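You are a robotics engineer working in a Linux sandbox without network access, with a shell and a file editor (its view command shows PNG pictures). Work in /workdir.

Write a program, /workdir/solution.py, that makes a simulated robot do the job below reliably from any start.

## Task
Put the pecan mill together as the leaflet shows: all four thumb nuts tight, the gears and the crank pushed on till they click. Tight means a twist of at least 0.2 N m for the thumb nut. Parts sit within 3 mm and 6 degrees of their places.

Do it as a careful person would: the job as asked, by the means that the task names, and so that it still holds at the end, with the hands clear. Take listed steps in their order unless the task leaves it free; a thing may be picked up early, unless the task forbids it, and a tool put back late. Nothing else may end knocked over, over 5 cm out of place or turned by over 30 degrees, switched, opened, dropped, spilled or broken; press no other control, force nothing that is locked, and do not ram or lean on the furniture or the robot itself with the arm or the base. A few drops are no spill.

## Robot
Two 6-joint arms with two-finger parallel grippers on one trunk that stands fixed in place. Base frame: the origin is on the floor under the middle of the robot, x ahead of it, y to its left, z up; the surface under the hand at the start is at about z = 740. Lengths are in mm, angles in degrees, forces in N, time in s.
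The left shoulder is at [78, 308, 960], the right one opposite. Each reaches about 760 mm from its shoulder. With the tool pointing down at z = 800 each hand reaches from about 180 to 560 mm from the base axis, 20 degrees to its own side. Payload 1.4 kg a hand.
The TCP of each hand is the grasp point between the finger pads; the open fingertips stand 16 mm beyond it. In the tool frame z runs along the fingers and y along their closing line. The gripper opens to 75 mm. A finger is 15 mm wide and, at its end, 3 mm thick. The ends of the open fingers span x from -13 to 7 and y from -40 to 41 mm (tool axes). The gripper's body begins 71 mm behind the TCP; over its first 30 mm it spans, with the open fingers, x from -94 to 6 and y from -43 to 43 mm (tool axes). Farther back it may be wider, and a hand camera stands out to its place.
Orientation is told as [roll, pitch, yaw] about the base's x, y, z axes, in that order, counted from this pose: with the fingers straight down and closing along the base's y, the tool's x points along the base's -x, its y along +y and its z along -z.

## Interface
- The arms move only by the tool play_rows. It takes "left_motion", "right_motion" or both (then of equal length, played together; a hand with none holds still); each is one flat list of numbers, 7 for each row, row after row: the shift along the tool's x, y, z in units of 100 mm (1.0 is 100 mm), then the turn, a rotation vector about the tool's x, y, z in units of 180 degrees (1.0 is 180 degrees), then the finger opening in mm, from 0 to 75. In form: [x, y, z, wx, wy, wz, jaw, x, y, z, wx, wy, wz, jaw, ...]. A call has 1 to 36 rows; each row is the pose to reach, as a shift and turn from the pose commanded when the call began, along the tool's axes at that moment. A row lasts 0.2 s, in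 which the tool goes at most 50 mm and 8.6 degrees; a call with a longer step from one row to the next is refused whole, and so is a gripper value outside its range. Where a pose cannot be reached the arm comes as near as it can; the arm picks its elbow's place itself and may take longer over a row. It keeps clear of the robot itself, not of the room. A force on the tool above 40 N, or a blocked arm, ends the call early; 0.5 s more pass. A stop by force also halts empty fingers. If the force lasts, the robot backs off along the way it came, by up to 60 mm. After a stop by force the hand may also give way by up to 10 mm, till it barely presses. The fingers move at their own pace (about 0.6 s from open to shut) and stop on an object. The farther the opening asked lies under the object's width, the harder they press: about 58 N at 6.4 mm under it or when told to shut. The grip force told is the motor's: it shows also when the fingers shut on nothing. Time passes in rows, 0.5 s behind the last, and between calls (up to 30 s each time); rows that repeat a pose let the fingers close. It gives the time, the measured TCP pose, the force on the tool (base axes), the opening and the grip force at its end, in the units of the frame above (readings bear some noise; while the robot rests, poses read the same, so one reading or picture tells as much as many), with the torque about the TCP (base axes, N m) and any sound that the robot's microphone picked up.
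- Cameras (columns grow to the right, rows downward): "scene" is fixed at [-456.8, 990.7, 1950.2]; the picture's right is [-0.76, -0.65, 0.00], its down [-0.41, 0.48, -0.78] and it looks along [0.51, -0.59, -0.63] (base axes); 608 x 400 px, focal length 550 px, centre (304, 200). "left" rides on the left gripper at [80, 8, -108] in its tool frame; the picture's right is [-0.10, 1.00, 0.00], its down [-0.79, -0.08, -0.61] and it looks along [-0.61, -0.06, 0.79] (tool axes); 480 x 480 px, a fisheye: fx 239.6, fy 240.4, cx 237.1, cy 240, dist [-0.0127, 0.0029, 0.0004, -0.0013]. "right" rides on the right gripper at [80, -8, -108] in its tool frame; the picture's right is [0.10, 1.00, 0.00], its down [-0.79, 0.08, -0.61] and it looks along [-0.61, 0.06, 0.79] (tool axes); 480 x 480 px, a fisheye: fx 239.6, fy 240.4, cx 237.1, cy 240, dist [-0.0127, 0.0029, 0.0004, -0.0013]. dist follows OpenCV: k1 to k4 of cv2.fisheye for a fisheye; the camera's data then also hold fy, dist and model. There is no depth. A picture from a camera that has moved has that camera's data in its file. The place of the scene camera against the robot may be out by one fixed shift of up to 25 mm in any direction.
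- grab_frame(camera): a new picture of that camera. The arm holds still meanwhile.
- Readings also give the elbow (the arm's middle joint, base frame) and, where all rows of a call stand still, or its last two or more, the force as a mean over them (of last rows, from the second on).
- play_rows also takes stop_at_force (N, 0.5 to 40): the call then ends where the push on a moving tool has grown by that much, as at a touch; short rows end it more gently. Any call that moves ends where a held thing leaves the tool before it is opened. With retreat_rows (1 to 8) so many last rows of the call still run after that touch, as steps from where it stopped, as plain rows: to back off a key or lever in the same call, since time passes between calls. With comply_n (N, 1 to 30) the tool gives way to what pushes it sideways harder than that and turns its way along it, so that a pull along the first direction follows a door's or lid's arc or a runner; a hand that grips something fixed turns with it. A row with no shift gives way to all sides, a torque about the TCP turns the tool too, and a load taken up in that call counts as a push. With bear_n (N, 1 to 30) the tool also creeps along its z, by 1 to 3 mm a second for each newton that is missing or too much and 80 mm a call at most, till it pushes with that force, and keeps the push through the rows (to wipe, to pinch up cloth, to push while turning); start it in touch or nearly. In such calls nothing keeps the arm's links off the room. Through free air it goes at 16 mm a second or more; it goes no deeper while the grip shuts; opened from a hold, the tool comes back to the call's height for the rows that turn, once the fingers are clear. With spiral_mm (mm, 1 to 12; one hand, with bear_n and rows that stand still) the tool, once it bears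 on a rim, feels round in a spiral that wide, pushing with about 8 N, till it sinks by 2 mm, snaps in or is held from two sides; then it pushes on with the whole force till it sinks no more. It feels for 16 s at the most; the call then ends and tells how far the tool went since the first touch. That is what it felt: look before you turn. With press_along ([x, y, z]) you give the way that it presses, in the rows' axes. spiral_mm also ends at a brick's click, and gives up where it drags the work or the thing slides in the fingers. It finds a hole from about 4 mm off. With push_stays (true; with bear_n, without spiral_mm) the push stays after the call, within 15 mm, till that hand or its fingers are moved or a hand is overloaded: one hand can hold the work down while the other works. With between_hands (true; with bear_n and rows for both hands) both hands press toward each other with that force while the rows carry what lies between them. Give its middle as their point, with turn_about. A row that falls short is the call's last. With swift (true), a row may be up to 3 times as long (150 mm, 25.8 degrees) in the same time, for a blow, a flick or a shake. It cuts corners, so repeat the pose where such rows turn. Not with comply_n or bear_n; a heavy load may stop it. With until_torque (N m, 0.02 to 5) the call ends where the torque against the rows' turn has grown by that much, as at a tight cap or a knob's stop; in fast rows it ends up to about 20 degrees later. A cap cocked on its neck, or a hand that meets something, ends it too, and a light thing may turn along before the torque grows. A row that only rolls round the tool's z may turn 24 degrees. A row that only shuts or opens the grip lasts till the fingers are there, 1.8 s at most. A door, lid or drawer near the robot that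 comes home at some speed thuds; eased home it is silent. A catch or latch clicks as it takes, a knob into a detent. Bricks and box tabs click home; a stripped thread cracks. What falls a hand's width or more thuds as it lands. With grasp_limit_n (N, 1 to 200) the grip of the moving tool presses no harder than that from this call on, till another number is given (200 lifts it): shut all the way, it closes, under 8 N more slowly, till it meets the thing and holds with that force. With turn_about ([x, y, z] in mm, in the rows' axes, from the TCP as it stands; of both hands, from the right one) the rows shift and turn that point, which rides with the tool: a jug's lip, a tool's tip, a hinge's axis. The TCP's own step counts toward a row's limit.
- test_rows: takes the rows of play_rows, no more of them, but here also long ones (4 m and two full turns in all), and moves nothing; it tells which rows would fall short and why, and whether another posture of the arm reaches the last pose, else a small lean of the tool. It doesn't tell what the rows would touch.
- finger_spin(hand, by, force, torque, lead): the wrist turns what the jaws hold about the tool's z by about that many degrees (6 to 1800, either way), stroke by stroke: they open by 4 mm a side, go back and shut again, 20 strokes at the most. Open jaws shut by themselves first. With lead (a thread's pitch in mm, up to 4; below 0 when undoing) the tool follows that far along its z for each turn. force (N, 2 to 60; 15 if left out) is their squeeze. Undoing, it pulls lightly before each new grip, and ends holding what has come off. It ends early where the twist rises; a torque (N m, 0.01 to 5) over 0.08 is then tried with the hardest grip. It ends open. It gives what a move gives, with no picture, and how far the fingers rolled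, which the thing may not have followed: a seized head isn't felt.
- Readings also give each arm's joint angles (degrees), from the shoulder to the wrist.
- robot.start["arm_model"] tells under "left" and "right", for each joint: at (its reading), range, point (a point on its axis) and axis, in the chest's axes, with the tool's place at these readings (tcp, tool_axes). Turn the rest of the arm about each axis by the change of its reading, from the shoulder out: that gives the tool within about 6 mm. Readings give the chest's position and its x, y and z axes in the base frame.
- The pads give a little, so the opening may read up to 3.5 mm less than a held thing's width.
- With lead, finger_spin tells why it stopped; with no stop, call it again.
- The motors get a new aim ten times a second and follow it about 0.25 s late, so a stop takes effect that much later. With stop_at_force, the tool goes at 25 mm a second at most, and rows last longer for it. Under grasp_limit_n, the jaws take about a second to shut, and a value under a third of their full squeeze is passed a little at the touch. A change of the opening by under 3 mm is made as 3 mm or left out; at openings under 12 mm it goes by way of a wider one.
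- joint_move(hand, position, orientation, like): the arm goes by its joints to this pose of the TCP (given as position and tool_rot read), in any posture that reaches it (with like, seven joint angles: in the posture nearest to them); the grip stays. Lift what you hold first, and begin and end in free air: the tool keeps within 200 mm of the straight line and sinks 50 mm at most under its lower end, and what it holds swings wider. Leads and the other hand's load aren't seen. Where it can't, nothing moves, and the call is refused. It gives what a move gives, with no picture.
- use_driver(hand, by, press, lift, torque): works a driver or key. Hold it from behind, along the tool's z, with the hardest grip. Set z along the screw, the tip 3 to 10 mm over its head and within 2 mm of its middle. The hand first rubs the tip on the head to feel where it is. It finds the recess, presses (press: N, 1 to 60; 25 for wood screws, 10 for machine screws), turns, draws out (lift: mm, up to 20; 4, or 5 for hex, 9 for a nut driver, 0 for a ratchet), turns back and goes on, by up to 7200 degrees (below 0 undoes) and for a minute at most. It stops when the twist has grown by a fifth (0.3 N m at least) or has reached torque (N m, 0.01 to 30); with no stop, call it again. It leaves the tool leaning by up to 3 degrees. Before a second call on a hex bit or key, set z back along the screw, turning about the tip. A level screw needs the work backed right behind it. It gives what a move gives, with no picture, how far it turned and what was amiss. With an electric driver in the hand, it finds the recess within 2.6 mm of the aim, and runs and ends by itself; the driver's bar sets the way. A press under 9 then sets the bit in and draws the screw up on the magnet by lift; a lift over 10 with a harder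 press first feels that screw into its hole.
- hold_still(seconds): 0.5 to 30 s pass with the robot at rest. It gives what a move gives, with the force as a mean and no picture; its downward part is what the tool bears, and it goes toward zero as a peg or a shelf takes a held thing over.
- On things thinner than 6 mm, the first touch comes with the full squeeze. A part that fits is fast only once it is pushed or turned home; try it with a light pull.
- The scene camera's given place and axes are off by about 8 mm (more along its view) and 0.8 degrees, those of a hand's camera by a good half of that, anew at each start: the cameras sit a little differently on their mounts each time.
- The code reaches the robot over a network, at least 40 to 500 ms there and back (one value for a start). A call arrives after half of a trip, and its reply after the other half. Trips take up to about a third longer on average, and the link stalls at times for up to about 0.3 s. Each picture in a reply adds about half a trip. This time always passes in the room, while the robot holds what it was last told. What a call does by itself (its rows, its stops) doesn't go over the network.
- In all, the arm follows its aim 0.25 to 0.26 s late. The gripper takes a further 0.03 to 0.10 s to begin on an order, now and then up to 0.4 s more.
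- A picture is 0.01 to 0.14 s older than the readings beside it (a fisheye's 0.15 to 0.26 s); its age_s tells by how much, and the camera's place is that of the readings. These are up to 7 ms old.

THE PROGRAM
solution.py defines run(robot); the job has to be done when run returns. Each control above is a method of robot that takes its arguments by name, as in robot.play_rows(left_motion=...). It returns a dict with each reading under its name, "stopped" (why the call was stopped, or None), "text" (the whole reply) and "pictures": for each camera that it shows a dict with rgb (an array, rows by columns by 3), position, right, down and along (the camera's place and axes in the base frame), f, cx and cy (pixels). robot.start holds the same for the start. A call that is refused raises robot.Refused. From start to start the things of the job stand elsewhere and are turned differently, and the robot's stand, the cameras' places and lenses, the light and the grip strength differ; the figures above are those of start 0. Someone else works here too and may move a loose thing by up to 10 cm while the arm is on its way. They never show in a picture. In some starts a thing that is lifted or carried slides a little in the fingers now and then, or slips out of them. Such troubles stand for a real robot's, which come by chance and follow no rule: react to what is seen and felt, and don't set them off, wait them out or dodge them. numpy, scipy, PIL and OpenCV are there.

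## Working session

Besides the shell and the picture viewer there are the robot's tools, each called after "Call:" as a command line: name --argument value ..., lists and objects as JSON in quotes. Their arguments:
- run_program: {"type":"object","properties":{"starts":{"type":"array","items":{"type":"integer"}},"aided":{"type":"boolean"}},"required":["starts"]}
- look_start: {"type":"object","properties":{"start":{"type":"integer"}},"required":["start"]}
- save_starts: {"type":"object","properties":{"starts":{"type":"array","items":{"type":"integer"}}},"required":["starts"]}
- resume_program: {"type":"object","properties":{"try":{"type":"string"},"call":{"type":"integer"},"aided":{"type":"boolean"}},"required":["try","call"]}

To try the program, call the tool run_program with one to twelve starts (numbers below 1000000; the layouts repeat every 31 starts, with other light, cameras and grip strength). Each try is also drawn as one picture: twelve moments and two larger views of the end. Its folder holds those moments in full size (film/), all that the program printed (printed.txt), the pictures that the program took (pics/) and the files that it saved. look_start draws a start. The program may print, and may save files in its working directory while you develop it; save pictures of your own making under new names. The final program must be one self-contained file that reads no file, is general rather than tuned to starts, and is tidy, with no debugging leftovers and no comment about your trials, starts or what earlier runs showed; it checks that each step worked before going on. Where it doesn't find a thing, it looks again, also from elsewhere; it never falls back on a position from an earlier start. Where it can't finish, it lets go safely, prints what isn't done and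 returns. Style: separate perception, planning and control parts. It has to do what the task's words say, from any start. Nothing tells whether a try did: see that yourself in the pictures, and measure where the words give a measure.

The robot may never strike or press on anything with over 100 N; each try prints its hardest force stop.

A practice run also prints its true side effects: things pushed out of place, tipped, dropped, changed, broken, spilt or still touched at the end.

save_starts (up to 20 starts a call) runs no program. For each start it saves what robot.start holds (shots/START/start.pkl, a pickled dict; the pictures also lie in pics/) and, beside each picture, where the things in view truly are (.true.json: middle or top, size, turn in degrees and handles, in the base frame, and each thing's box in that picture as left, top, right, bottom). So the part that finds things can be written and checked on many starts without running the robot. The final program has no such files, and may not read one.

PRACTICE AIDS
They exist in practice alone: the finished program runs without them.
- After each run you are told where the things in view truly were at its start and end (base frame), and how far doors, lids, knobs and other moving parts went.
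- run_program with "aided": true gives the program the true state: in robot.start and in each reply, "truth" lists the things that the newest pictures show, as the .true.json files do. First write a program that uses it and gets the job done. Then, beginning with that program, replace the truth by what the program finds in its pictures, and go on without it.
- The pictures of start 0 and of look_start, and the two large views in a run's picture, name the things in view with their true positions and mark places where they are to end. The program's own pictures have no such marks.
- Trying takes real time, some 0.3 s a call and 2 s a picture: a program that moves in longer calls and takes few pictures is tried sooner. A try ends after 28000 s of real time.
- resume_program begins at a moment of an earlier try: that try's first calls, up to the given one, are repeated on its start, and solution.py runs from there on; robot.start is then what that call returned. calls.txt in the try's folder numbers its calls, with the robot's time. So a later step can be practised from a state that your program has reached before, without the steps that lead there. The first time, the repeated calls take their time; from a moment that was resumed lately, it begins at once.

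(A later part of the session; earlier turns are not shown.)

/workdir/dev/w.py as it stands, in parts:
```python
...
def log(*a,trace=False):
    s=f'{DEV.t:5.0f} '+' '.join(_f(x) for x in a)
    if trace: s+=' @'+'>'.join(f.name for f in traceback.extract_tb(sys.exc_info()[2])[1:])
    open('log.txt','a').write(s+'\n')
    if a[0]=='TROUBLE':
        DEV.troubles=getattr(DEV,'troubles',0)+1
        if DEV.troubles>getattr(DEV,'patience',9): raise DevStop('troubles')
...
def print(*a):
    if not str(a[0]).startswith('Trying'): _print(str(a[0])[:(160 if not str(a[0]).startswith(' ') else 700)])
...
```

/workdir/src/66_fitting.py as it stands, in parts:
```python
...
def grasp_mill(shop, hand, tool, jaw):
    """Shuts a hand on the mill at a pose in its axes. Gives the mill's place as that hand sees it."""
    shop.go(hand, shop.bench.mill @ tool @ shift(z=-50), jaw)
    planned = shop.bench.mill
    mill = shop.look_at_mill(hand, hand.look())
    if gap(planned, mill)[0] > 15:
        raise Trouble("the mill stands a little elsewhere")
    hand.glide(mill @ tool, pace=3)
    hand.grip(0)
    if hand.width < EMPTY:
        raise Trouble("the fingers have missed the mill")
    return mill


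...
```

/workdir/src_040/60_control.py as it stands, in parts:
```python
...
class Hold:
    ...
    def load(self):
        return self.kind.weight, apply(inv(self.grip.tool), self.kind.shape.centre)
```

```bash
cd /workdir; grep -v -E "^\S+\s+(stroke|hard|in|drag|probe) " runs/040_start119/log.txt | cut -c1-190 | head -330
```

```text
    0 STEP 0 finding the parts calls 0 cpu 2
  133 stock [653.2 99.5] 178 lacking [] [[-1.3 -0.4 -1.3 1.2 -2.3 1.4 0.3 1.2 2.6 0.2 -0.1 0.2 0.0 -0.1] [-0.4 -1.4 -1.2 0.1 -1.7 -1.7 0.5 1.6 0.5 0.0 -1.2 0.0 -0.2 -0.0]]
  133 STEP 1 standing the frame within reach calls 49 cpu 28
  133 shove [400.0 125.0] -180 14 [catch box crank brass gear]
  133 take catch box [375.0 237.0 740.0] 1 cost 0.6 jaw 17.2 z [0.3 0.4 -0.9]
  172   see catch box 1.05 [-2.8 0.9 0.2 -0.3 -0.3 -0.0]
  174   see catch box 1.0 [0.2 -1.3 0.2 -0.2 -0.3 0.2]
  178   shut [0.2 0.6 -0.4 0.0 0.1 0.3] w 3.3
  180   held 0.57  [0.6 -0.0 0.8 0.7 0.4 0.5] w 3.3
  180 lay catch box [604.0 408.0 740.0]
  186   held 0.61  [0.3 -0.2 -1.4 -1.0 -0.2 0.3] w 3.3
  191   down [-0.6 -1.4 2.4 -0.2 0.3 0.1]
  197 take crank [384.0 66.0 751.0] -1 cost 3.2 jaw 18 z [-0.0 0.1 -1.0]
  208   see crank 1.24 [-0.2 4.2 2.8 -0.2 -0.2 -0.1]
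  210   see crank 1.22 [0.2 0.7 0.4 0.1 -0.4 -0.2]
  218   shut [-0.4 -1.1 -2.4 0.3 -0.2 0.3] w 4.4
  220   held 0.72  [1.1 -0.6 1.9 -2.0 -1.2 -0.5] w 4.4
  220 lay crank [465.0 -135.0 751.0]
  226   held 0.71  [0.4 -0.6 3.4 -2.0 2.5 -0.8] w 4.4
  230   down [3.5 1.1 -0.9 0.0 -0.3 -0.3]
  237 take brass gear [450.0 126.0 740.0] 1 cost 1.2 jaw 34 z [0.4 -0.3 -0.9]
  246   see brass gear 1.2 [1.4 -3.2 0.1 -0.0 -0.0 -0.1]
  248   see brass gear 1.14 [0.8 -0.3 0.3 -0.1 -0.2 0.1]
  252   shut [0.4 0.6 -1.8 -0.2 0.1 -0.1] w 20.0
  254   held 0.48  [-0.7 0.2 -0.6 -0.1 0.3 -0.2] w 20.0
  254 lay brass gear [400.0 0.0 740.0]
  258   held 0.57  [-0.3 0.2 -0.7 0.5 0.6 -0.6] w 20.0
  263   down [-0.1 0.6 1.7 0.2 0.1 -0.0]
  269 drag 1 18 14 14 to [400.0 125.0] -180
  273   mill left 0.73 [0.1 -1.8 -2.2 -0.1 -0.3 0.1]
  281   drag [-3.4 2.5 1.0] 0.1 [-0.5 0.4 0.1] [10.2 -2.3 -3.9] 17.8 [[[653.0 102.0 824.0] 177.0 0]]
  283   drag [-4.6 1.1 0.9] 0.5 [-1.2 0.5 0.1] [12.3 -2.6 -0.2] 17.8 [[[644.0 104.0 824.0] 177.0 0]]
  285   drag [-3.2 -0.3 0.3] 0.7 [-1.6 0.5 0.1] [12.3 -1.7 0.1] 17.8 [[[634.0 108.0 824.0] 178.0 0]]
  288   drag [-1.2 -1.9 -0.3] 0.5 [-1.7 0.2 0.1] [12.3 -1.3 0.0] 17.8 [[[623.0 111.0 824.0] 179.0 0]]
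  290   drag [-1.9 -2.5 -0.5] 0.5 [-1.9 -0.2 0.1] [12.8 -1.2 0.3] 17.8 [[[614.0 114.0 824.0] 179.0 0]]
  292   drag [-1.4 -3.1 -0.7] 0.4 [-2.0 -0.7 0.0] [11.1 -0.1 0.3] 17.8 [[[604.0 116.0 824.0] 179.0 0]]
  294   drag [-1.4 -3.4 -0.9] 0.6 [-2.1 -1.1 -0.0] [11.6 -0.1 -1.0] 17.8 [[[595.0 118.0 824.0] 180.0 0]]
  296   drag [-3.6 -2.8 -1.0] 1.1 [-2.6 -1.5 -0.1] [13.3 -0.3 -0.5] 17.8 [[[588.0 119.0 824.0] -180.0 0]]
  299   drag [-1.0 -2.9 -1.1] 1.1 [-2.6 -1.9 -0.2] [11.4 0.5 -0.7] 17.8 [[[575.0 121.0 824.0] -180.0 0]]
  301   drag [-1.8 -2.1 -0.9] 0.8 [-2.7 -2.1 -0.2] [11.1 1.9 0.1] 17.8 [[[566.0 121.0 824.0] -180.0 0]]
  303   drag [-0.2 -1.9 -0.7] 0.9 [-2.6 -2.3 -0.2] [11.7 1.2 0.6] 17.8 [[[555.0 122.0 824.0] -180.0 0]]
  305   drag [-0.1 -1.0 -0.4] 1.5 [-2.5 -2.3 -0.2] [11.2 1.6 -0.3] 17.8 [[[545.0 122.0 824.0] -180.0 0]]
  308   drag [-0.7 -0.6 -0.3] 1.4 [-2.5 -2.3 -0.3] [13.2 0.9 -0.5] 17.8 [[[535.0 122.0 824.0] 180.0 0]]
  310   drag [-2.0 0.1 -0.0] 1.5 [-2.7 -2.1 -0.2] [14.2 0.5 0.5] 17.8 [[[527.0 122.0 825.0] 180.0 0]]
  312   drag [-3.6 0.7 0.0] 1.8 [-3.1 -1.9 -0.2] [12.1 1.1 0.3] 17.8 [[[519.0 122.0 824.0] 180.0 0]]
  314   drag [-1.5 0.7 0.3] 1.4 [-3.1 -1.7 -0.2] [13.0 -0.4 0.0] 17.8 [[[507.0 123.0 824.0] 180.0 0]]
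  316   drag [-1.6 0.4 0.3] 1.1 [-3.2 -1.6 -0.2] [12.7 0.9 0.0] 17.8 [[[497.0 124.0 824.0] 180.0 0]]
  318   drag [-1.6 0.8 0.2] 1.6 [-3.3 -1.4 -0.1] [13.1 0.3 0.3] 17.8 [[[487.0 125.0 824.0] 180.0 0]]
  321   drag [-1.1 0.5 0.2] 1.6 [-3.3 -1.2 -0.1] [13.7 0.6 -0.1] 17.8 [[[477.0 126.0 824.0] 180.0 0]]
  323   drag [-0.3 0.2 0.5] 1.4 [-3.2 -1.1 -0.1] [13.3 0.4 0.5] 17.8 [[[467.0 127.0 824.0] 180.0 0]]
  325   drag [-1.4 0.2 0.1] 1.7 [-3.2 -1.0 -0.1] [12.2 2.0 0.0] 17.8 [[[458.0 129.0 824.0] -180.0 0]]
  327   drag [-1.2 -0.1 0.3] 1.6 [-3.2 -1.0 -0.1] [13.3 0.2 0.1] 17.8 [[[448.0 130.0 824.0] 180.0 0]]
  330   drag [-1.1 -0.2 0.0] 1.9 [-3.2 -1.0 -0.1] [11.5 1.5 0.4] 17.8 [[[438.0 131.0 824.0] -180.0 0]]
  332   drag [-2.4 -0.3 -0.5] 1.5 [-3.4 -1.0 -0.1] [13.2 1.0 -0.2] 17.8 [[[431.0 133.0 824.0] -179.0 0]]
  334   drag [-0.0 -0.5 -0.5] 1.7 [-3.3 -1.0 -0.1] [13.6 2.1 0.4] 17.8 [[[418.0 135.0 824.0] -179.0 0]]
  336   drag [-2.6 -0.5 -0.6] 1.6 [-3.5 -1.0 -0.1] [13.5 1.1 0.0] 17.8 [[[412.0 136.0 824.0] -179.0 0]]
  338   drag [-1.5 -0.8 -0.7] 1.7 [-3.6 -1.1 -0.2] [12.3 2.2 -0.5] 17.8 [[[411.0 136.0 824.0] -179.0 0]]
  345   mill left 0.71 [-8.0 -4.0 1.2 0.0 0.1 1.2]
  345 shove [409.0 130.0] -178 2 []
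  345 STEP 2 putting the catch box in calls 161 cpu 50
  345 take catch box [604.0 408.0 740.0] 1 cost 2.5 jaw 17.2 z [0.6 -0.0 -0.8]
  354   see catch box 1.26 [0.3 -4.8 -1.8 -0.4 -0.2 0.8]
  356   see catch box 1.14 [0.4 3.1 -2.2 -0.1 -1.1 -0.0]
  360   shut [2.3 0.6 -0.1 -0.1 -0.1 -0.2] w 3.3
  362   held 0.64  [-0.8 -0.2 -2.8 0.9 0.9 0.3] w 3.3
  362 insert catch box left z [0.6 0.0 -0.8]
  370   held 0.55  [-2.0 -0.1 -4.5 0.0 1.8 0.7] w 3.3
  370   mill left 0.76 [-1.5 0.6 0.6 -0.8 -0.3 0.2]
  375   held 0.56  [-1.9 -0.4 -4.7 -0.3 2.0 0.7] w 3.3
  375   mill left 0.74 [-1.3 1.1 0.9 -0.5 -0.2 0.1]
  378   mouth [-0.3 -118.4 29.7] [TRUE [[1.0 -117.0 33.0] 0 1 [749.0 796.0]]]
  381   in 44.3 45.1 [0.4 -0.0 -0.9]
  382   in 37.1 37.1 [0.2 -0.0 -0.1]
  384   in 29.1 29.7 [1.1 -0.0 -0.6]
  385   in 21.7 22.4 [-0.5 -0.0 0.0]
  387   in 14.4 14.8 [0.1 -0.0 -0.5]
  389   in 6.8 7.7 [0.4 -0.0 0.2]
  390   in -0.3 0.2 [0.4 -0.0 0.1]
  392   in -3 -2.5 [0.1 0.0 -0.2]
  398   mill left 0.64 [-0.7 1.3 1.6 -0.1 -0.0 0.2]
  398   confirm catch box 1.17 [0.6 2.0 -1.2 0.5 -0.4 -0.1] [TRUE [[1.0 -64.0 30.0] 1 0 [748.0 792.0]]]
  398 STEP 3 sliding the catch box home calls 189 cpu 51
  398 push left [0.0 -0.6 -0.8] 0.9
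  408   mill left 0.68 [1.5 2.8 1.6 0.7 -0.1 -0.2]
  408   confirm catch box 1.32 [0.9 -42.4 -0.1 -0.3 -0.1 0.2] [TRUE [[1.0 -64.0 30.0] 1 0 [748.0 792.0]]]
  419   mill left 0.72 [0.5 0.5 1.7 0.1 -0.0 0.1]
  419   confirm catch box 1.28 [0.6 -0.1 -0.4 0.6 0.1 0.0] [TRUE [[0.7 -22.0 30.0] 0 0 [748.0 792.0]]]
  419   pushed -0.1 [0.6 -0.1 -0.4 0.6 0.1 0.0]
  419 STEP 4 putting the white bearing in calls 198 cpu 52
  419 take white bearing [333.0 385.0 740.0] 1 cost 2.1 jaw 24 z [-0.1 0.3 -0.9]
  424   see white bearing 1.36 [0.2 -2.5 0.8 -0.4 -0.2 -0.3]
  427   see white bearing 1.34 [0.3 -1.4 0.5 -0.7 -0.5 0.4]
  431   shut [0.6 1.6 1.7 -0.1 0.1 0.3] w 9.2
  433   held 0.64  [-1.7 0.1 0.2 0.7 -0.0 0.6] w 9.2
  433 insert white bearing left z [0.3 -0.0 -0.9]
  440   held 0.89  [-1.6 -0.1 -0.1 0.3 0.1 0.7] w 9.2
  440   mill left 0.78 [2.1 -1.2 -0.0 0.0 -0.4 -0.1]
  447   aside 0.49 0.59 1.1 [-0.9 0.1 -0.5 1.8 -0.4 -1.1]
  462   held 0.91  [0.9 -0.1 0.6 -1.5 0.6 1.1] w 9.2
  462   mill left 0.75 [1.4 -1.6 0.9 0.0 -0.2 0.1]
  464   mouth [-0.6 44.4 171.9] [TRUE [[-1.2 44.0 172.0] -180 1 [900.0 925.0]]]
  466   in 62.1 63.7 [-0.4 -0.1 0.0]
  468   in 55.7 57.3 [0.2 0.4 0.0]
  469   in 49.3 50.9 [0.3 -1.0 0.0]
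  471   in 42.9 44.5 [0.1 -0.2 0.0]
  472   in 36.5 38.8 [-0.0 -0.4 0.0]
  474   in 30.8 32.7 [0.4 -0.7 0.0]
  475   in 24.7 26.1 [0.0 -0.4 0.0]
  477   in 18.1 19.7 [0.0 -1.0 0.0]
  478   in 11.7 13.1 [1.0 -0.7 0.0]
  480   in 5.1 5.9 [0.3 -1.9 0.0]
  481   in -2.1 0.6 [0.5 -0.5 0.0]
  482   in -3 0.3 [1.2 -1.4 0.0]
  488   mill left 0.71 [1.2 0.1 2.1 -0.1 -0.1 -0.1]
  488   confirm white bearing 1.28 [0.5 0.2 1.1 0.2 2.2 -1.0] [TRUE [[-1.1 45.0 102.0] -180 0 [830.0 855.0]]]
  488 STEP 5 putting the white bearing in calls 235 cpu 54
  488 take white bearing [507.0 253.0 740.0] 1 cost 2.5 jaw 24 z [0.1 -0.5 -0.9]
  496   see white bearing 1.49 [-0.0 -1.0 -0.2 -0.1 -0.0 -0.2]
  499   see white bearing 1.53 [-2.6 0.2 0.0 0.2 0.2 -0.3]
  503   shut [0.4 -1.5 0.9 0.2 -0.1 -0.2] w 9.2
  505   held 0.86  [-1.5 -0.0 -0.6 0.9 -0.7 0.2] w 9.2
  505 insert white bearing left z [0.5 0.0 -0.9]
  513   held 0.87  [-1.6 -0.1 -0.7 1.0 -0.2 0.3] w 9.2
  513   mill left 0.77 [1.5 -0.5 -0.4 0.0 -0.1 -0.0]
  519   aside 0.49 0.65 1.11 [-0.3 0.0 -0.3 1.8 -0.0 -1.3]
  532   held 0.9  [0.3 -0.0 0.3 -1.8 0.1 1.2] w 9.2
  532   mill left 0.78 [1.8 -0.3 -0.5 0.2 -0.2 -0.1]
  535   mouth [0.7 -44.2 169.4] [TRUE [[1.3 -43.0 170.0] 0 1 [897.0 923.0]]]
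  537   in 59.6 59.7 [0.4 0.6 0.0]
  538   in 51.7 51.7 [-0.1 0.2 0.0]
  540   in 43.7 44.7 [-0.2 0.4 0.0]
  542   in 36.7 36.3 [0.2 0.4 0.0]
  543   in 28.3 28.5 [0.3 0.3 0.0]
  545   in 20.5 21.0 [0.1 0.1 0.0]
  547   in 13.0 13.2 [0.3 -0.1 0.0]
  548   in 5.2 5.6 [0.3 -0.3 0.0]
  550   in -2.4 0.6 [0.2 -0.9 0.0]
  551   in -3 0.5 [0.2 0.4 -0.0]
  557   mill left 0.68 [0.5 0.1 0.8 0.0 -0.1 -0.2]
  557   confirm white bearing 0.53 [-2.1 14.6 -5.6 1.3 0.4 2.4] [TRUE [[0.3 -43.0 102.0] 0 0 [830.0 855.0]]]
  565   mill left 0.74 [1.7 -0.9 0.5 -0.1 -0.5 0.1]
  565   confirm white bearing 1.37 [-0.1 -0.1 0.0 -0.5 -0.2 -0.8] [TRUE [[0.3 -43.0 102.0] 0 0 [830.0 855.0]]]
  565 STEP 6 putting the black roller in calls 272 cpu 56
  565 take black roller [629.0 300.0 768.0] 1 cost 1.7 jaw 50 z [0.8 0.1 -0.6]
  573   see black roller 1.19 [-1.2 1.3 -0.9 -0.1 0.0 -0.4]
  576   see black roller 1.27 [-0.6 2.5 -0.6 -0.6 0.0 0.6]
  580   shut [2.1 0.7 -1.0 -0.2 -0.2 -0.1] w 35.1
  582   held 0.58  [0.5 -0.2 -2.3 0.1 0.3 0.2] w 35.1
  582 hand over black roller to grip 65
  590   held 0.58  [1.3 0.3 -3.6 0.5 -0.2 0.3] w 35.1
  595   see black roller 1.15 [3.9 -4.4 -1.6 -0.5 -0.1 -0.2]
  598   see black roller 1.07 [-0.3 0.4 0.2 -0.6 0.0 0.2]
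  601   shut [1.4 -1.3 -1.1 0.4 -0.0 0.5] w 65.5
  613   held 0.63  [0.0 -0.5 -3.4 -1.4 2.1 0.2] w 65.5
  613 insert black roller right z [0.6 0.0 -0.8]
  618   held 0.72  [-0.1 -0.4 -3.2 -1.8 1.8 -0.2] w 65.5
  618   mill right 0.55 [0.9 -2.6 2.9 -0.5 -0.3 -0.1]
  627   held 0.71  [-0.1 -0.1 -3.3 -1.4 1.8 -0.5] w 65.5
  627   mill right 0.5 [-0.4 -1.6 4.1 0.1 0.1 -0.2]
  630   mouth [-21.9 -9.9 167.0] [TRUE [[-22.1 -8.6 168.0] -178 90 [883.0 933.0]]]
  632   in 44.7 49.1 [-1.1 -0.4 -0.9]
  637   probe 0 46.9 [4.1 3.0 0.7]
  645   probe 3 36.3 [14.7 4.7 -4.0]
  648   in 28.3 32.2 [-1.5 0.5 -1.3]
  649   in 24.2 27.5 [-0.6 -0.9 -0.6]
  651   in 19.5 20.9 [-1.5 -0.1 -1.3]
  652   in 12.9 16.5 [-0.6 -0.8 -0.6]
  654   in 8.5 11.9 [-1.5 -0.1 -1.3]
  655   in 3.9 7.3 [-1.1 -0.0 -1.0]
  656   in -0.7 3.6 [-0.6 -0.8 -0.5]
  664   probe 0 0.0 [-0.0 2.0 -4.8]
  666   in -3 -0.5 [-1.6 0.6 -1.5]
  672   mill right 0.53 [1.5 -2.1 3.3 -0.0 -0.5 -0.0]
  672   confirm black roller 1.34 [0.1 1.5 0.4 0.0 -0.0 1.3] [TRUE [[-20.1 -7.7 114.0] -178 90 [830.0 879.0]]]
  672 STEP 7 putting the silver roller in calls 322 cpu 59
  672 take silver roller [636.0 233.0 768.0] 1 cost 1.8 jaw 50 z [0.7 -0.1 -0.7]
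  689   see silver roller 1.18 [2.1 0.7 -1.8 0.1 -0.0 -0.2]
  691   see silver roller 1.13 [0.4 -1.7 -0.7 -0.5 0.0 -0.3]
  695   shut [1.1 0.3 -0.5 0.1 0.1 0.2] w 35.1
  697   held 0.48  [0.9 -0.1 -2.3 0.1 0.7 0.2] w 35.1
  697 hand over silver roller to grip 65
  707   held 0.59  [3.2 0.3 -4.7 0.0 0.3 -0.0] w 35.1
  712   see silver roller 0.96 [3.8 -2.9 -1.4 0.7 -0.1 -0.9]
  715   see silver roller 0.98 [-0.2 0.5 0.0 0.9 0.0 -0.2]
  723   shut [-0.7 -1.0 -1.0 -0.0 0.0 -0.3] w 65.5
  736   held 0.58  [0.6 0.8 -5.8 1.5 2.8 0.3] w 65.5
  736 hand over silver roller to grip 65
  741   held 0.64  [0.4 -0.1 -5.1 0.2 2.3 -0.3] w 65.5
  746   see silver roller 1.29 [0.2 -2.0 1.1 -1.6 -0.0 -1.3]
  748   see silver roller 1.31 [0.4 0.2 -0.1 -0.8 0.0 3.6]
  758   shut [-0.4 -0.0 0.3 0.1 -0.1 0.0] w 65.5
  772   held 0.63  [-0.3 -0.0 -3.8 -0.2 2.4 -0.7] w 65.5
  772 insert silver roller left z [0.1 0.0 -1.0]
  778   held 0.65  [-0.8 -0.5 -5.5 -1.2 3.0 -0.9] w 65.1
  778   mill left 0.7 [2.6 -0.4 1.4 0.0 -0.3 -0.3]
  783   held 0.63  [-0.9 -0.5 -5.2 -1.2 2.6 -0.7] w 65.1
  783   mill left 0.7 [3.1 1.0 1.4 0.2 -0.3 -0.3]
  786   mouth [19.4 -17.8 156.0] [TRUE [[18.8 -15.3 156.0] 4 88 [868.0 923.0]]]
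  788   in 33.8 33.8 [0.3 -0.1 0.0]
  790   in 25.8 24.9 [-0.2 0.2 -0.0]
  791   in 16.9 15.9 [-0.7 0.2 -0.1]
  793   in 7.9 7.0 [-0.0 0.4 -0.0]
  795   in -1.0 2.7 [-0.6 0.9 -0.1]
  796   in -3 2.3 [-0.5 0.2 -0.0]
  802   probe 0 3.3 [-1.1 -0.3 0.8]
  808   mill left 0.68 [2.4 0.2 1.8 0.1 -0.2 -0.3]
  808   confirm silver roller 1.43 [0.1 1.4 0.1 2.8 0.0 -0.6] [TRUE [[19.8 -15.3 114.0] 1 90 [829.0 880.0]]]
  808 STEP 8 putting the blue bearing in calls 384 cpu 66
  808 take blue bearing [697.0 443.0 742.0] 1 cost 2.1 jaw 24 z [0.7 0.2 -0.6]
  814   see blue bearing 1.63 [-1.8 5.2 -3.5 0.4 0.1 -0.2]
  817   see blue bearing 1.61 [0.4 -0.2 -3.0 0.1 0.3 0.2]
  820   shut [1.0 -0.8 -0.5 0.0 -0.4 -0.2] w 8.9
  823   held 0.97  [0.2 -0.2 -4.1 0.4 0.1 0.8] w 8.9
  823 insert blue bearing left z [0.8 0.0 -0.6]
  831   held 0.93  [0.2 -0.1 -4.0 0.5 0.3 0.4] w 8.9
  831   mill left 0.65 [1.2 -0.8 1.6 -0.1 -0.3 0.3]
  837   aside 0.49 0.55 1.23 [0.8 0.0 0.8 -0.5 -1.9 1.4]
  852   held 0.9  [-1.3 -0.0 -2.8 0.5 -2.0 -1.3] w 8.9
  852   mill left 0.64 [0.1 -2.7 1.8 -0.2 -0.2 0.5]
  855   mouth [-0.6 45.3 174.0] [TRUE [[-2.1 45.0 178.0] 0 4 [898.0 937.0]]]
  857   in 34.5 34.0 [0.6 0.3 0.0]
  859   in 26.0 26.7 [1.2 -0.7 0.0]
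  860   in 18.7 25.9 [1.2 -0.4 0.0]
  866   probe 0 21.1 [-1.7 -0.9 -4.8]
  868   in 13.1 12.8 [-0.1 -0.0 0.0]
  870   in 4.8 4.5 [0.4 -0.9 0.0]
  872   in -3 3.0 [1.0 -0.4 0.0]
  880   probe 0 -0.2 [-0.8 -2.6 -3.2]
  881   in -3 0.1 [-0.1 -1.6 -0.0]
  887   mill left 0.66 [1.3 0.7 2.4 0.2 -0.2 0.0]
  887   confirm blue bearing 0.0 [-0.0 0.0 -0.0 0.0 0.0 0.0] [TRUE [[-1.1 45.0 132.0] 0 0 [855.0 889.0]]]
  895   mill left 0.79 [-0.3 -1.2 0.4 0.1 -0.2 0.3]
  895   confirm blue bearing 1.66 [0.2 -0.5 0.2 0.3 -0.1 -0.5] [TRUE [[-1.1 45.0 132.0] 0 0 [855.0 889.0]]]
  895 STEP 9 putting the blue bearing in calls 422 cpu 68
  895 take blue bearing [783.0 322.0 740.0] 1 cost 7.6 jaw 38.4 z [0.7 0.2 -0.6]
  904   see blue bearing 1.44 [-0.6 2.6 -3.1 -0.1 0.2 0.4]
  907   see blue bearing 1.27 [0.1 -0.6 -4.2 0.3 0.2 -0.2]
  910   shut [-0.2 0.9 -1.2 0.0 -0.3 -0.3] w 9.2
  913   held 0.98  [-2.3 0.2 -5.2 0.2 2.2 -0.2] w 8.9
  913 lay blue bearing [592.0 132.0 740.0]
  919   held 0.97  [-2.4 0.2 -4.8 0.1 2.0 0.1] w 8.9
  924   down [-1.1 -2.3 -2.8 -0.6 0.0 0.3]
  930 take blue bearing [592.0 132.0 740.0] 1 cost 1.9 jaw 24 z [0.2 -0.4 -0.9]
  935   see blue bearing 1.65 [-2.0 -3.3 -1.3 -0.3 -0.0 0.2]
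  938   see blue bearing 1.61 [0.1 0.1 -1.1 -0.1 -0.2 -0.1]
  941   shut [0.0 -1.7 -0.4 0.2 -0.2 -0.2] w 9.2
  943   held 0.92  [0.1 0.0 -1.7 0.1 -0.7 0.6] w 8.9
  943 insert blue bearing left z [0.5 0.0 -0.9]
  950   held 0.85  [-0.2 -0.1 -1.2 -0.2 -0.2 0.8] w 8.9
  950   mill left 0.77 [1.3 -0.3 -0.1 0.2 -0.1 0.0]
  956   aside 0.49 0.65 1.41 [0.7 -0.1 0.4 2.3 -0.2 -1.4]
  969   held 0.82  [-0.8 -0.2 -0.3 -1.3 -0.1 1.7] w 8.9
  969   mill left 0.77 [0.7 -1.7 -0.5 0.2 -0.1 0.2]
  972   mouth [0.2 -43.5 174.3] [TRUE [[-0.7 -43.0 175.0] 179 1 [897.0 932.0]]]
  974   in 34.8 35.3 [0.1 -0.1 0.0]
  975   in 27.3 28.6 [-0.5 -0.7 0.0]
  977   in 20.6 21.6 [0.3 0.0 0.0]
  978   in 13.6 13.1 [-0.4 -0.1 0.0]
  980   in 5.1 7.4 [0.2 -1.0 0.0]
  982   in -0.6 1.8 [0.1 -0.4 0.0]
  983   in -3 1.3 [0.7 -0.6 0.0]
  989   mill left 0.7 [0.7 -0.3 0.4 0.1 -0.1 -0.0]
  989   confirm blue bearing 1.45 [0.2 0.0 0.1 0.0 -0.6 -0.7] [TRUE [[-0.7 -43.0 132.0] -180 0 [855.0 889.0]]]
  989 STEP 10 putting the hopper in calls 468 cpu 71
  989 take hopper [544.0 -205.0 740.0] -1 cost 0.9 jaw 17.2 z [0.6 -0.2 -0.8]
  998   see hopper 0.09 [3.0 -0.3 -0.2 -0.0 0.1 0.5]
  998 TROUBLE the hopper is not where it was @put_in>fetch>take>close_in
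 1022 search 0 3 [[hopper [604.0 -129.0 740.0] 1.35]] doubtful []
 1022 take hopper [604.0 -129.0 740.0] -1 cost 1.1 jaw 17.2 z [0.8 -0.2 -0.6]
 1030   see hopper 1.23 [-1.4 1.0 0.1 0.0 0.1 -0.3]
 1033   see hopper 1.2 [-2.7 -0.9 -0.0 0.2 0.0 -0.3]
 1037   shut [0.9 0.2 -1.5 -0.1 0.1 -0.1] w 2.6
 1039   held 0.66  [-0.2 -0.2 1.4 0.0 -0.1 0.1] w 2.6
 1039 insert hopper right z [0.1 0.8 -0.6]
 1047   held 0.68  [-0.1 -0.1 1.2 -0.0 0.0 -0.0] w 2.6
 1047   mill right 0.65 [2.0 -5.9 2.1 -1.0 -0.1 0.2]
 1055   held 0.69  [-0.1 -0.1 1.3 -0.0 -0.0 -0.0] w 2.6
 1055   mill right 0.67 [-2.6 2.6 2.1 -0.8 -0.1 -0.3]
 1058   mouth [1.8 0.4 208.4] [TRUE [[1.1 1.0 207.0] -180 0 [916.0 978.0]]]
 1060   in 21.3 23.3 [1.4 -0.6 0.0]
 1062   in 15.3 17.5 [1.2 -0.5 0.0]
 1063   in 9.5 12.0 [1.2 -0.5 0.0]
 1064   in 4.0 6.0 [1.2 -1.0 0.0]
 1066   in -2.0 2.6 [-0.4 -0.8 0.0]
 1072   probe 0 3.3 [1.1 0.4 0.6]
 1078   mill right 0.62 [-0.7 2.3 3.0 -1.0 -0.4 0.0]
 1078   confirm hopper 1.05 [-0.1 0.1 0.1 -0.1 -0.1 -0.2] [TRUE [[-0.9 1.0 180.0] -179 0 [890.0 950.0]]]
 1078 STEP 11 putting the thumb nut in calls 508 cpu 74
 1078 take thumb nut [464.0 -44.0 740.0] 1 cost 2.7 jaw 40 z [0.3 -0.2 -0.9]
 1095   see thumb nut 1.23 [0.6 -2.1 -0.0 0.1 0.1 -0.0]
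 1098   see thumb nut 1.19 [1.4 0.4 -0.1 0.1 0.2 0.0]
 1101   shut [0.5 -1.1 -0.8 0.3 0.1 0.0] w 25.2
 1103   held 0.8  [-0.3 0.4 0.1 0.5 0.4 -0.4] w 25.2
 1103 insert thumb nut left z [0.3 0.0 -0.9]
 1108   held 0.77  [-0.3 0.3 -0.1 0.1 0.6 -0.3] w 25.2
 1108   mill left 0.65 [-0.9 3.1 2.6 -0.2 -0.3 0.1]
 1112   held 0.87  [-0.3 0.3 0.1 -0.1 0.8 -0.2] w 25.2
 1112   mill left 0.67 [-0.5 3.7 2.1 -0.1 -0.3 0.0]
 1115   mouth [-73.8 44.7 185.4] [TRUE [[-74.2 43.3 188.0] -31 1 [919.0 936.0]]]
 1117   in 7.5 6.6 [0.5 1.1 0.0]
 1119   in -1.4 -2.8 [0.3 -1.5 -0.0]
 1120   in -3 -2.4 [1.1 -0.6 -0.0]
 1126   mill left 0.68 [0.0 5.4 2.6 -0.1 -0.2 -0.2]
 1126   confirm thumb nut 1.08 [-0.3 0.2 -1.1 -0.4 -0.1 -0.0] [TRUE [[-75.2 44.3 169.0] -30 0 [901.0 918.0]]]
 1126 STEP 12 tightening the thumb nut calls 533 cpu 75
 1126 screw left 9 tilt 10
 1130   mill left 0.7 [-1.2 4.4 1.9 0.1 -0.2 -0.0]
 1136   mill left 0.68 [-0.6 6.1 2.4 0.1 -0.1 -0.2]
 1150   stroke 0.2 0.01 w 25.2
 1156   stroke 0.3 0.04 w 25.2
 1161   stroke 0.5 0.05 w 25.9
 1167   stroke 0.7 0.06 w 25.2
 1173   stroke 0.8 0.03 w 25.2
 1178   stroke 1.0 0.04 w 25.9
 1184   stroke 1.2 0.03 w 25.5
 1190   stroke 1.3 0.01 w 24.8
 1196   stroke 1.5 0.04 w 25.9
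 1202   stroke 1.7 0.04 w 25.5
 1208   stroke 1.8 0.03 w 24.4
 1214   stroke 2.0 0.04 w 25.5
 1220   stroke 2.2 0.06 w 25.9
 1226   stroke 2.3 0.06 w 24.8
 1232   stroke 2.5 0.01 w 25.5
 1237   stroke 2.7 0.0 w 25.9
 1243   stroke 2.8 0.0 w 24.8
 1249   stroke 3.0 0.05 w 25.5
 1255   stroke 3.2 0.03 w 25.9
 1261   stroke 3.3 0.04 w 25.2
 1267   stroke 3.5 0.0 w 25.5
 1273   stroke 3.7 -0.01 w 25.9
```

```bash
cd /workdir; cat > dev/tl.sh <<'EOF'
#!/bin/bash
# tl.sh run from to  : log lines between times, without the dull ones
awk -v a=$2 -v b=$3 '$1>=a && $1<=b' /workdir/runs/$1/log.txt | grep -v -E "^\s*[0-9]+\s+(${4:-stroke|in|drag|out}) " | cut -c1-${5:-170}
EOF
chmod +x dev/tl.sh; for r in 119 120 121 122 123 124 125 126 127 128 129 130; do echo == $r; grep -E "TROUBLE|FAILED|CRASH|DEVSTOP" runs/040_start$r/log.txt | awk '{t=$1; $1="";$2=""; sub(/@.*>/,"@"); printf "%s%s;", t,$0}' | sed 's/ the / /g; s/fingers have //g' | cut -c1-1500; echo; done
```

```text
== 119
998  hopper is not where it was @close_in;1714  thumb nut lies a little elsewhere @close_in;2329  missed black gear @seize;2590  crank lies a little elsewhere @close_in;2614  missed crank @seize;2618  crank is not where it was @close_in;2889  right arm stopped: stopped in row 10 (right hand): held thing left tool; commanded pose is now measured one @play;

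== 120
409  catch box does not slide home @slide_box_home;554  missed white bearing @seize;1670  thumb nut lies a little elsewhere @close_in;2279  black gear sits askew in left hand @check_hold;2364  black gear sits askew in left hand @check_hold;2454  black gear sits askew in left hand @check_hold;2877  crank is not where it was @confirm;3306  crank is not to be found @fetch;3566  crank is not to be found @fetch;3839  crank is not to be found @fetch;3846  Traceback (most recent call last):;

== 121
685  missed black roller @seize;700  missed black roller @seize;1660  thumb nut is not where it was @close_in;2496  crank lies a little elsewhere @close_in;2652  crank is not where it was @confirm;3177  crank is not to be found @fetch;3468  crank is not to be found @fetch;3866  crank is not to be found @fetch;4116  crank is not to be found @fetch;4204  time;

== 122
636  missed black roller @seize;655  missed black roller @seize;677  missed black roller @seize;1133  black roller is not to be found @fetch;1450  black roller is not to be found @fetch;1688  black roller is not to be found @fetch;1908  black roller is not to be found @fetch;2146  black roller is not to be found @fetch;2459  black roller is not to be found @fetch;2701  black roller is not where it was @close_in;2701  putting black roller in black roller is not where it was;2749  missed silver roller @seize;3615  thumb nut sits askew in left hand @check_hold;3800  thumb nut is not where it was @confirm;4210  time;

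== 123
914  hopper is not where it was @close_in;1141  thumb nut does not come tight @screw_down;1188  thumb nut does not come tight @screw_down;1246  thumb nut does not come tight @screw_down;1305  thumb nut is not where it was @confirm;1307  Traceback (most recent call last):;

== 124
360  left arm stopped: stopped in row 5 (left hand): held thing left tool; commanded pose is now measured one @play;635  missed black roller @seize;656  missed black roller @seize;878  left arm stopped: stopped in row 8 (left hand): arm was blocked; commanded pose is now measured one @play;1118  thumb nut lies a little elsewhere @close_in;1198  thumb nut does not come tight @screw_down;2344  missed black gear @seize;2359  black gear is not where it was @close_in;2412  black gear sits askew in right hand @check_hold;2491  black gear sits askew in right hand @check_hold;2491  Traceback (most recent call last):;

== 125
276  thumb nut is not where it was @close_in;902  silver roller is not where it was @close_in;920  silver roller is not where it was @close_in;1894  thumb nut is not where it was @confirm;2506  thumb nut is not to be found @fetch;2632  thumb nut is not to be found @fetch;2758  thumb nut is not to be found @fetch;2901  thumb nut is not to be found @fetch;3168  thumb nut is not to be found @fetch;3293  thumb nut is not to be found @fetch;3416  thumb nut is not to be found @fetch;3543  thumb nut is not to be found @fetch;3814  thumb nut is not to be found @fetch;3943  thumb nut is not to be found @fetch;3943  putting thumb nut in thumb nut is not to be found;4069  thumb nut is not to be found @fetch;4206  time;

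== 126
267  left arm stopped: stopped in row 8 (left hand): held thing left tool; commanded pose is now measured one @play;510  right arm stopped: stopped in row 4 (right hand): arm was blocked (forearm on something outside); commanded pose is now measured one @play;626  missed white bearing @seize;645  missed white bearing @seize;665  missed white bearing @seize;685  missed white bearing @seize;792  missed white bearing @seize;966  left arm stopped: stopped in row 6 (left hand): arm was blocked (forearm on something outside); commanded pose is now measured one @play;977  left arm stopped: out of reach @play;984  left arm stopped: stopped in row 7 (left hand): arm was blocked (forearm on something outside); commanded pose is now measured one @play;991  left arm stopped: stopped in row 7 (left hand): arm was blocked; commanded pose is now measured one @play;1104  left arm stopped: stopped in row 5 (left hand): arm was blocked (forearm on something outside); commanded pose is now measured one @play;1112  left arm stopped: stopped in row 3 (left hand): arm was blocked (forearm on something outside); commanded pose is now measured one @play;1119  left arm stopped: stopped in row 6 (left hand): arm was blocked; commanded pose is now measured one @play;1125  left arm stopped: stopped in row 7 (left hand): arm was blocked; commanded pose is now measured one @play;1238  left arm stopped: stopped in row 6 (left hand): arm was blocked (forearm on something outside); commanded pose is now meas

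== 127
1068  missed black roller @seize;1087  missed black roller @seize;1106  missed black roller @seize;2953  black gear sits askew in right hand @check_hold;3031  black gear sits askew in right hand @check_hold;3184  right arm stopped: stopped in row 7 (right hand): arm was blocked (forearm on something outside); commanded pose is now measured one @play;3190  right arm stopped: stopped in row 5 (right hand): arm was blocked; commanded pose is now measured one @play;3203  right arm stopped: stopped in row 7 (right hand): arm was blocked (forearm on something outside); commanded pose is now measured one @play;3216  right arm stopped: stopped in row 7 (right hand): arm was blocked (forearm on something outside); commanded pose is now measured one @play;3273  mill's frame is not to be found @locate_mill;3293  right arm stopped: stopped in row 7 (right hand): arm was blocked (forearm on something outside); commanded pose is now measured one @play;3306  right arm stopped: stopped in row 7 (right hand): arm was blocked (forearm on something outside); commanded pose is now measured one @play;3462  left arm stopped: stopped in row 25 (left hand): held thing left tool; commanded pose is now measured one @play;3466  Traceback (most recent call last):;

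== 128
857  right arm stopped: stopped in row 12 (right hand): held thing left tool; commanded pose is now measured one @play;2374  thumb nut does not come tight @screw_down;2450  missed black gear @seize;2457  black gear lies a little elsewhere @close_in;2474  right arm stopped: stopped in row 1 (right hand): force on tool passed its limit at 40 N (the readings are from after stop); commanded pose is now measured one @play;2928  hopper lid is not where it was @close_in;

== 129
956  thumb nut is not where it was @confirm;1364  thumb nut does not go in @insert;1830  thumb nut does not go in @insert;2596  thumb nut is not where it was @confirm;2900  thumb nut is not where it was @confirm;3487  thumb nut is not to be found @fetch;3800  thumb nut is not to be found @fetch;4205  time;

== 130
462  no good grip on catch box is to be had @fetch;535  black gear sits askew in right hand @check_hold;670  no good grip on catch box is to be had @fetch;732  black gear sits askew in right hand @check_hold;922  no good grip on catch box is to be had @fetch;1117  no good grip on catch box is to be had @fetch;1623  right arm is too short @straining;1642  no hand reaches white bearing's place @make_way;1758  thumb nut is not where it was @close_in;1782  no hand reaches white bearing's place @make_way;2256  missed silver roller @seize;3747  missed black gear @seize;3751  black gear is not where it was @close_in;3796  black gear sits askew in left hand @check_hold;3873  missed black gear @seize;3985  black gear lies a little elsewhere @close_in;4006  missed black gear @seize;4011  black gear lies a little elsewhere @close_in;4032  missed black gear @seize;4127  mill's frame is not to be found @locate_mill;4141  black gear lies a little elsewhere @close_in;4141  putting black gear in black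 gear lies a little elsewhere;4204  time;
```

```bash
cd /workdir; dev/tl.sh 040_start119 2300 2400; echo; dev/tl.sh 040_start120 2255 2285; echo; dev/tl.sh 040_start124 2320 2415; echo; dev/tl.sh 040_start128 2430 2520; grep -h "black gear" shots/*/pics/*.true.json | head -0; python3 - <<'EOF'
import json,glob
f=sorted(glob.glob('/workdir/shots/*/pics/*scene.true.json')+glob.glob('/workdir/shots/*/*scene.true.json'))[0]
t=json.load(open(f)); t=t['things'] if isinstance(t,dict) else t
for x in t:
    if 'gear' in x['name']: print(x)
EOF
```

```text
 2304   mill left 0.68 [-1.5 -1.6 2.4 -0.1 0.1 0.0]
 2304   confirm thumb nut 0.96 [0.4 -0.6 -0.9 -0.4 -1.3 -0.0] [TRUE [[74.3 -43.3 163.0] -80 0 [895.0 912.0]]]
 2304 STEP 19 putting the black gear in calls 844 cpu 86
 2304 take black gear [358.0 -203.0 740.0] 1 cost 2.2 jaw 34 z [0.2 -0.4 -0.9]
 2312   see black gear 1.26 [3.4 -8.9 1.0 -0.2 -0.0 -0.1]
 2314   see black gear 1.19 [-0.4 0.9 0.3 -0.3 0.1 0.2]
 2325   shut [-5.3 0.3 -2.6 0.3 -0.7 -0.0] w 33.7
 2329 TROUBLE the fingers have missed the black gear @put_in>fetch>take>seize
 2331 take black gear [361.0 -211.0 741.0] 1 cost 2.5 jaw 34 z [0.4 -0.3 -0.9]
 2333   see black gear 1.25 [1.0 1.7 0.1 -0.1 -0.0 0.1]
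 2336   see black gear 1.19 [2.8 0.8 0.5 -0.0 -0.1 0.1]
 2348   shut [-2.8 -2.0 -1.6 0.4 -0.4 -0.0] w 18.1
 2350   held 0.49  [-1.6 0.2 -0.1 0.0 0.6 -0.6] w 18.1
 2350 insert black gear left z [0.2 -0.9 -0.5]
 2365   held 0.57  [-1.1 0.3 -0.3 0.5 -0.6 -0.3] w 18.1
 2365   mill left 0.71 [1.0 0.9 0.6 -0.0 -0.5 0.3]
 2369   held 0.53  [-1.0 0.4 -0.5 0.1 0.1 -0.4] w 18.1
 2369   mill left 0.71 [0.0 1.5 2.3 -0.3 -0.1 -0.2]
 2372   mouth [-20.4 -91.6 114.5] [TRUE [[-17.6 -92.7 119.0] 0 90 [832.0 886.0]]]
 2382   probe 0 10.5 [-0.3 -2.0 0.7]
 2390   probe 3 10.2 [-3.2 -1.5 0.5]
 2398   probe -3 8.6 [3.5 0.9 -1.2]

 2260   see black gear 1.02 [-0.0 -1.6 0.0 -0.0 0.0 0.2]
 2263   see black gear 0.92 [0.7 -1.7 0.1 0.0 0.0 0.1]
 2276   shut [2.9 -0.4 -5.4 -0.0 0.3 -0.1] w 18.7
 2279   held 0.42 SLID [-6.0 0.4 -2.3 -0.4 1.1 0.0] w 18.7
 2279 TROUBLE the black gear sits askew in the left hand @put_in>fetch>take>check_hold
 2279 put back black gear

 2326   see black gear 0.98 [2.1 2.6 0.0 -0.0 0.0 -0.7]
 2328   see black gear 0.97 [1.3 -0.3 0.0 0.1 -0.0 0.2]
 2340   shut [-0.3 -0.2 1.4 0.2 -0.1 0.2] w 0.0
 2344 TROUBLE the fingers have missed the black gear @put_in>fetch>take>seize
 2346 take black gear [308.0 -131.0 740.0] -1 cost 2.6 jaw 34 z [0.2 -0.4 -0.9]
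 2359   see black gear 0.4 [-13.6 15.5 -0.0 0.1 0.1 -0.0]
 2359 TROUBLE the black gear is not where it was @put_in>fetch>take>close_in
 2390 search 0 3 [[black gear [295.0 -107.0 740.0] 1.18]] doubtful []
 2390 take black gear [295.0 -107.0 740.0] -1 cost 2.6 jaw 34 z [-0.2 0.4 -0.9]
 2396   see black gear 0.97 [1.9 -0.2 0.0 -0.0 0.0 0.9]
 2399   see black gear 1.01 [0.2 1.5 0.1 0.1 -0.1 -0.1]
 2410   shut [3.1 0.7 -2.2 -0.4 0.7 -0.1] w 19.5
 2412   held 0.48 SLID [-5.3 0.6 -4.2 1.1 1.4 2.3] w 19.5
 2412 TROUBLE the black gear sits askew in the right hand @put_in>fetch>take>check_hold
 2412 put back black gear

 2436   see black gear 1.11 [1.7 2.8 0.0 0.0 -0.0 -0.9]
 2438   see black gear 1.22 [1.1 -0.2 0.0 0.1 0.1 1.0]
 2447   shut [0.5 -0.1 1.5 0.2 -0.1 -0.1] w 0.0
 2450 TROUBLE the fingers have missed the black gear @put_in>fetch>take>seize
 2452 take black gear [331.0 -145.0 740.0] -1 cost 1.5 jaw 34 z [-0.0 0.0 -1.0]
 2457   see black gear 1.16 [-10.6 13.9 -0.3 -0.0 0.0 0.1]
 2457 TROUBLE the black gear lies a little elsewhere @put_in>fetch>take>close_in
 2459 take black gear [321.0 -131.0 740.0] -1 cost 1.6 jaw 34 z [-0.1 0.2 -1.0]
 2461   see black gear 1.13 [0.2 -0.4 -0.0 -0.0 -0.0 -0.2]
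 2463   see black gear 1.14 [0.6 1.8 -0.0 0.0 -0.0 0.5]
 2474   STOP right at [17.4 30.8 122.5 32.5 81.5 83.5] rows [19.2 31.8 124.1 29.8 80.1 84.8] [19.2 31.8 124.1 29.8 80.1 84.8] [stops so far: 1, the hardest at 40 N stoppe
 2474 TROUBLE the right arm stopped: stopped in row 1 (right hand): the force on the tool passed its limit at 40 N (the readings are from after the stop); the commanded p
 2477 take black gear [322.0 -130.0 740.0] -1 cost 1.7 jaw 34 z [-0.1 0.2 -1.0]
 2479   see black gear 1.13 [-2.6 -1.3 -0.0 -0.0 0.0 0.3]
 2481   see black gear 1.11 [0.3 1.9 0.1 -0.1 -0.2 -0.2]
 2484   shut [-1.1 -0.4 -2.2 0.3 -0.1 0.4] w 19.6
 2486   held 0.51  [0.1 -0.1 -0.6 0.1 0.7 0.3] w 19.6
 2486 lay black gear [364.0 168.0 740.0]
 2505   held 0.51  [0.1 -0.3 -0.6 -0.5 0.3 -0.7] w 19.3
 2509   down [0.1 0.5 2.4 -0.1 0.1 -0.2]
 2515 take black gear [364.0 168.0 740.0] 1 cost 2.0 jaw 34 z [-0.2 -0.3 -0.9]
{'name': 'black gear', 'centre': [316.0, -135.0, 750.0], 'size': [39.0, 39.0, 20.0], 'yaw': -157.0, 'tilt': 0, 'foot_top_z': [740.0, 760.0], 'box': [346, 217, 359, 228]}
{'name': 'brass gear', 'centre': [457.0, -384.0, 750.0], 'size': [39.0, 39.0, 20.0], 'yaw': 122.0, 'tilt': 0, 'foot_top_z': [740.0, 760.0], 'box': [356, 166, 368, 176]}
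```

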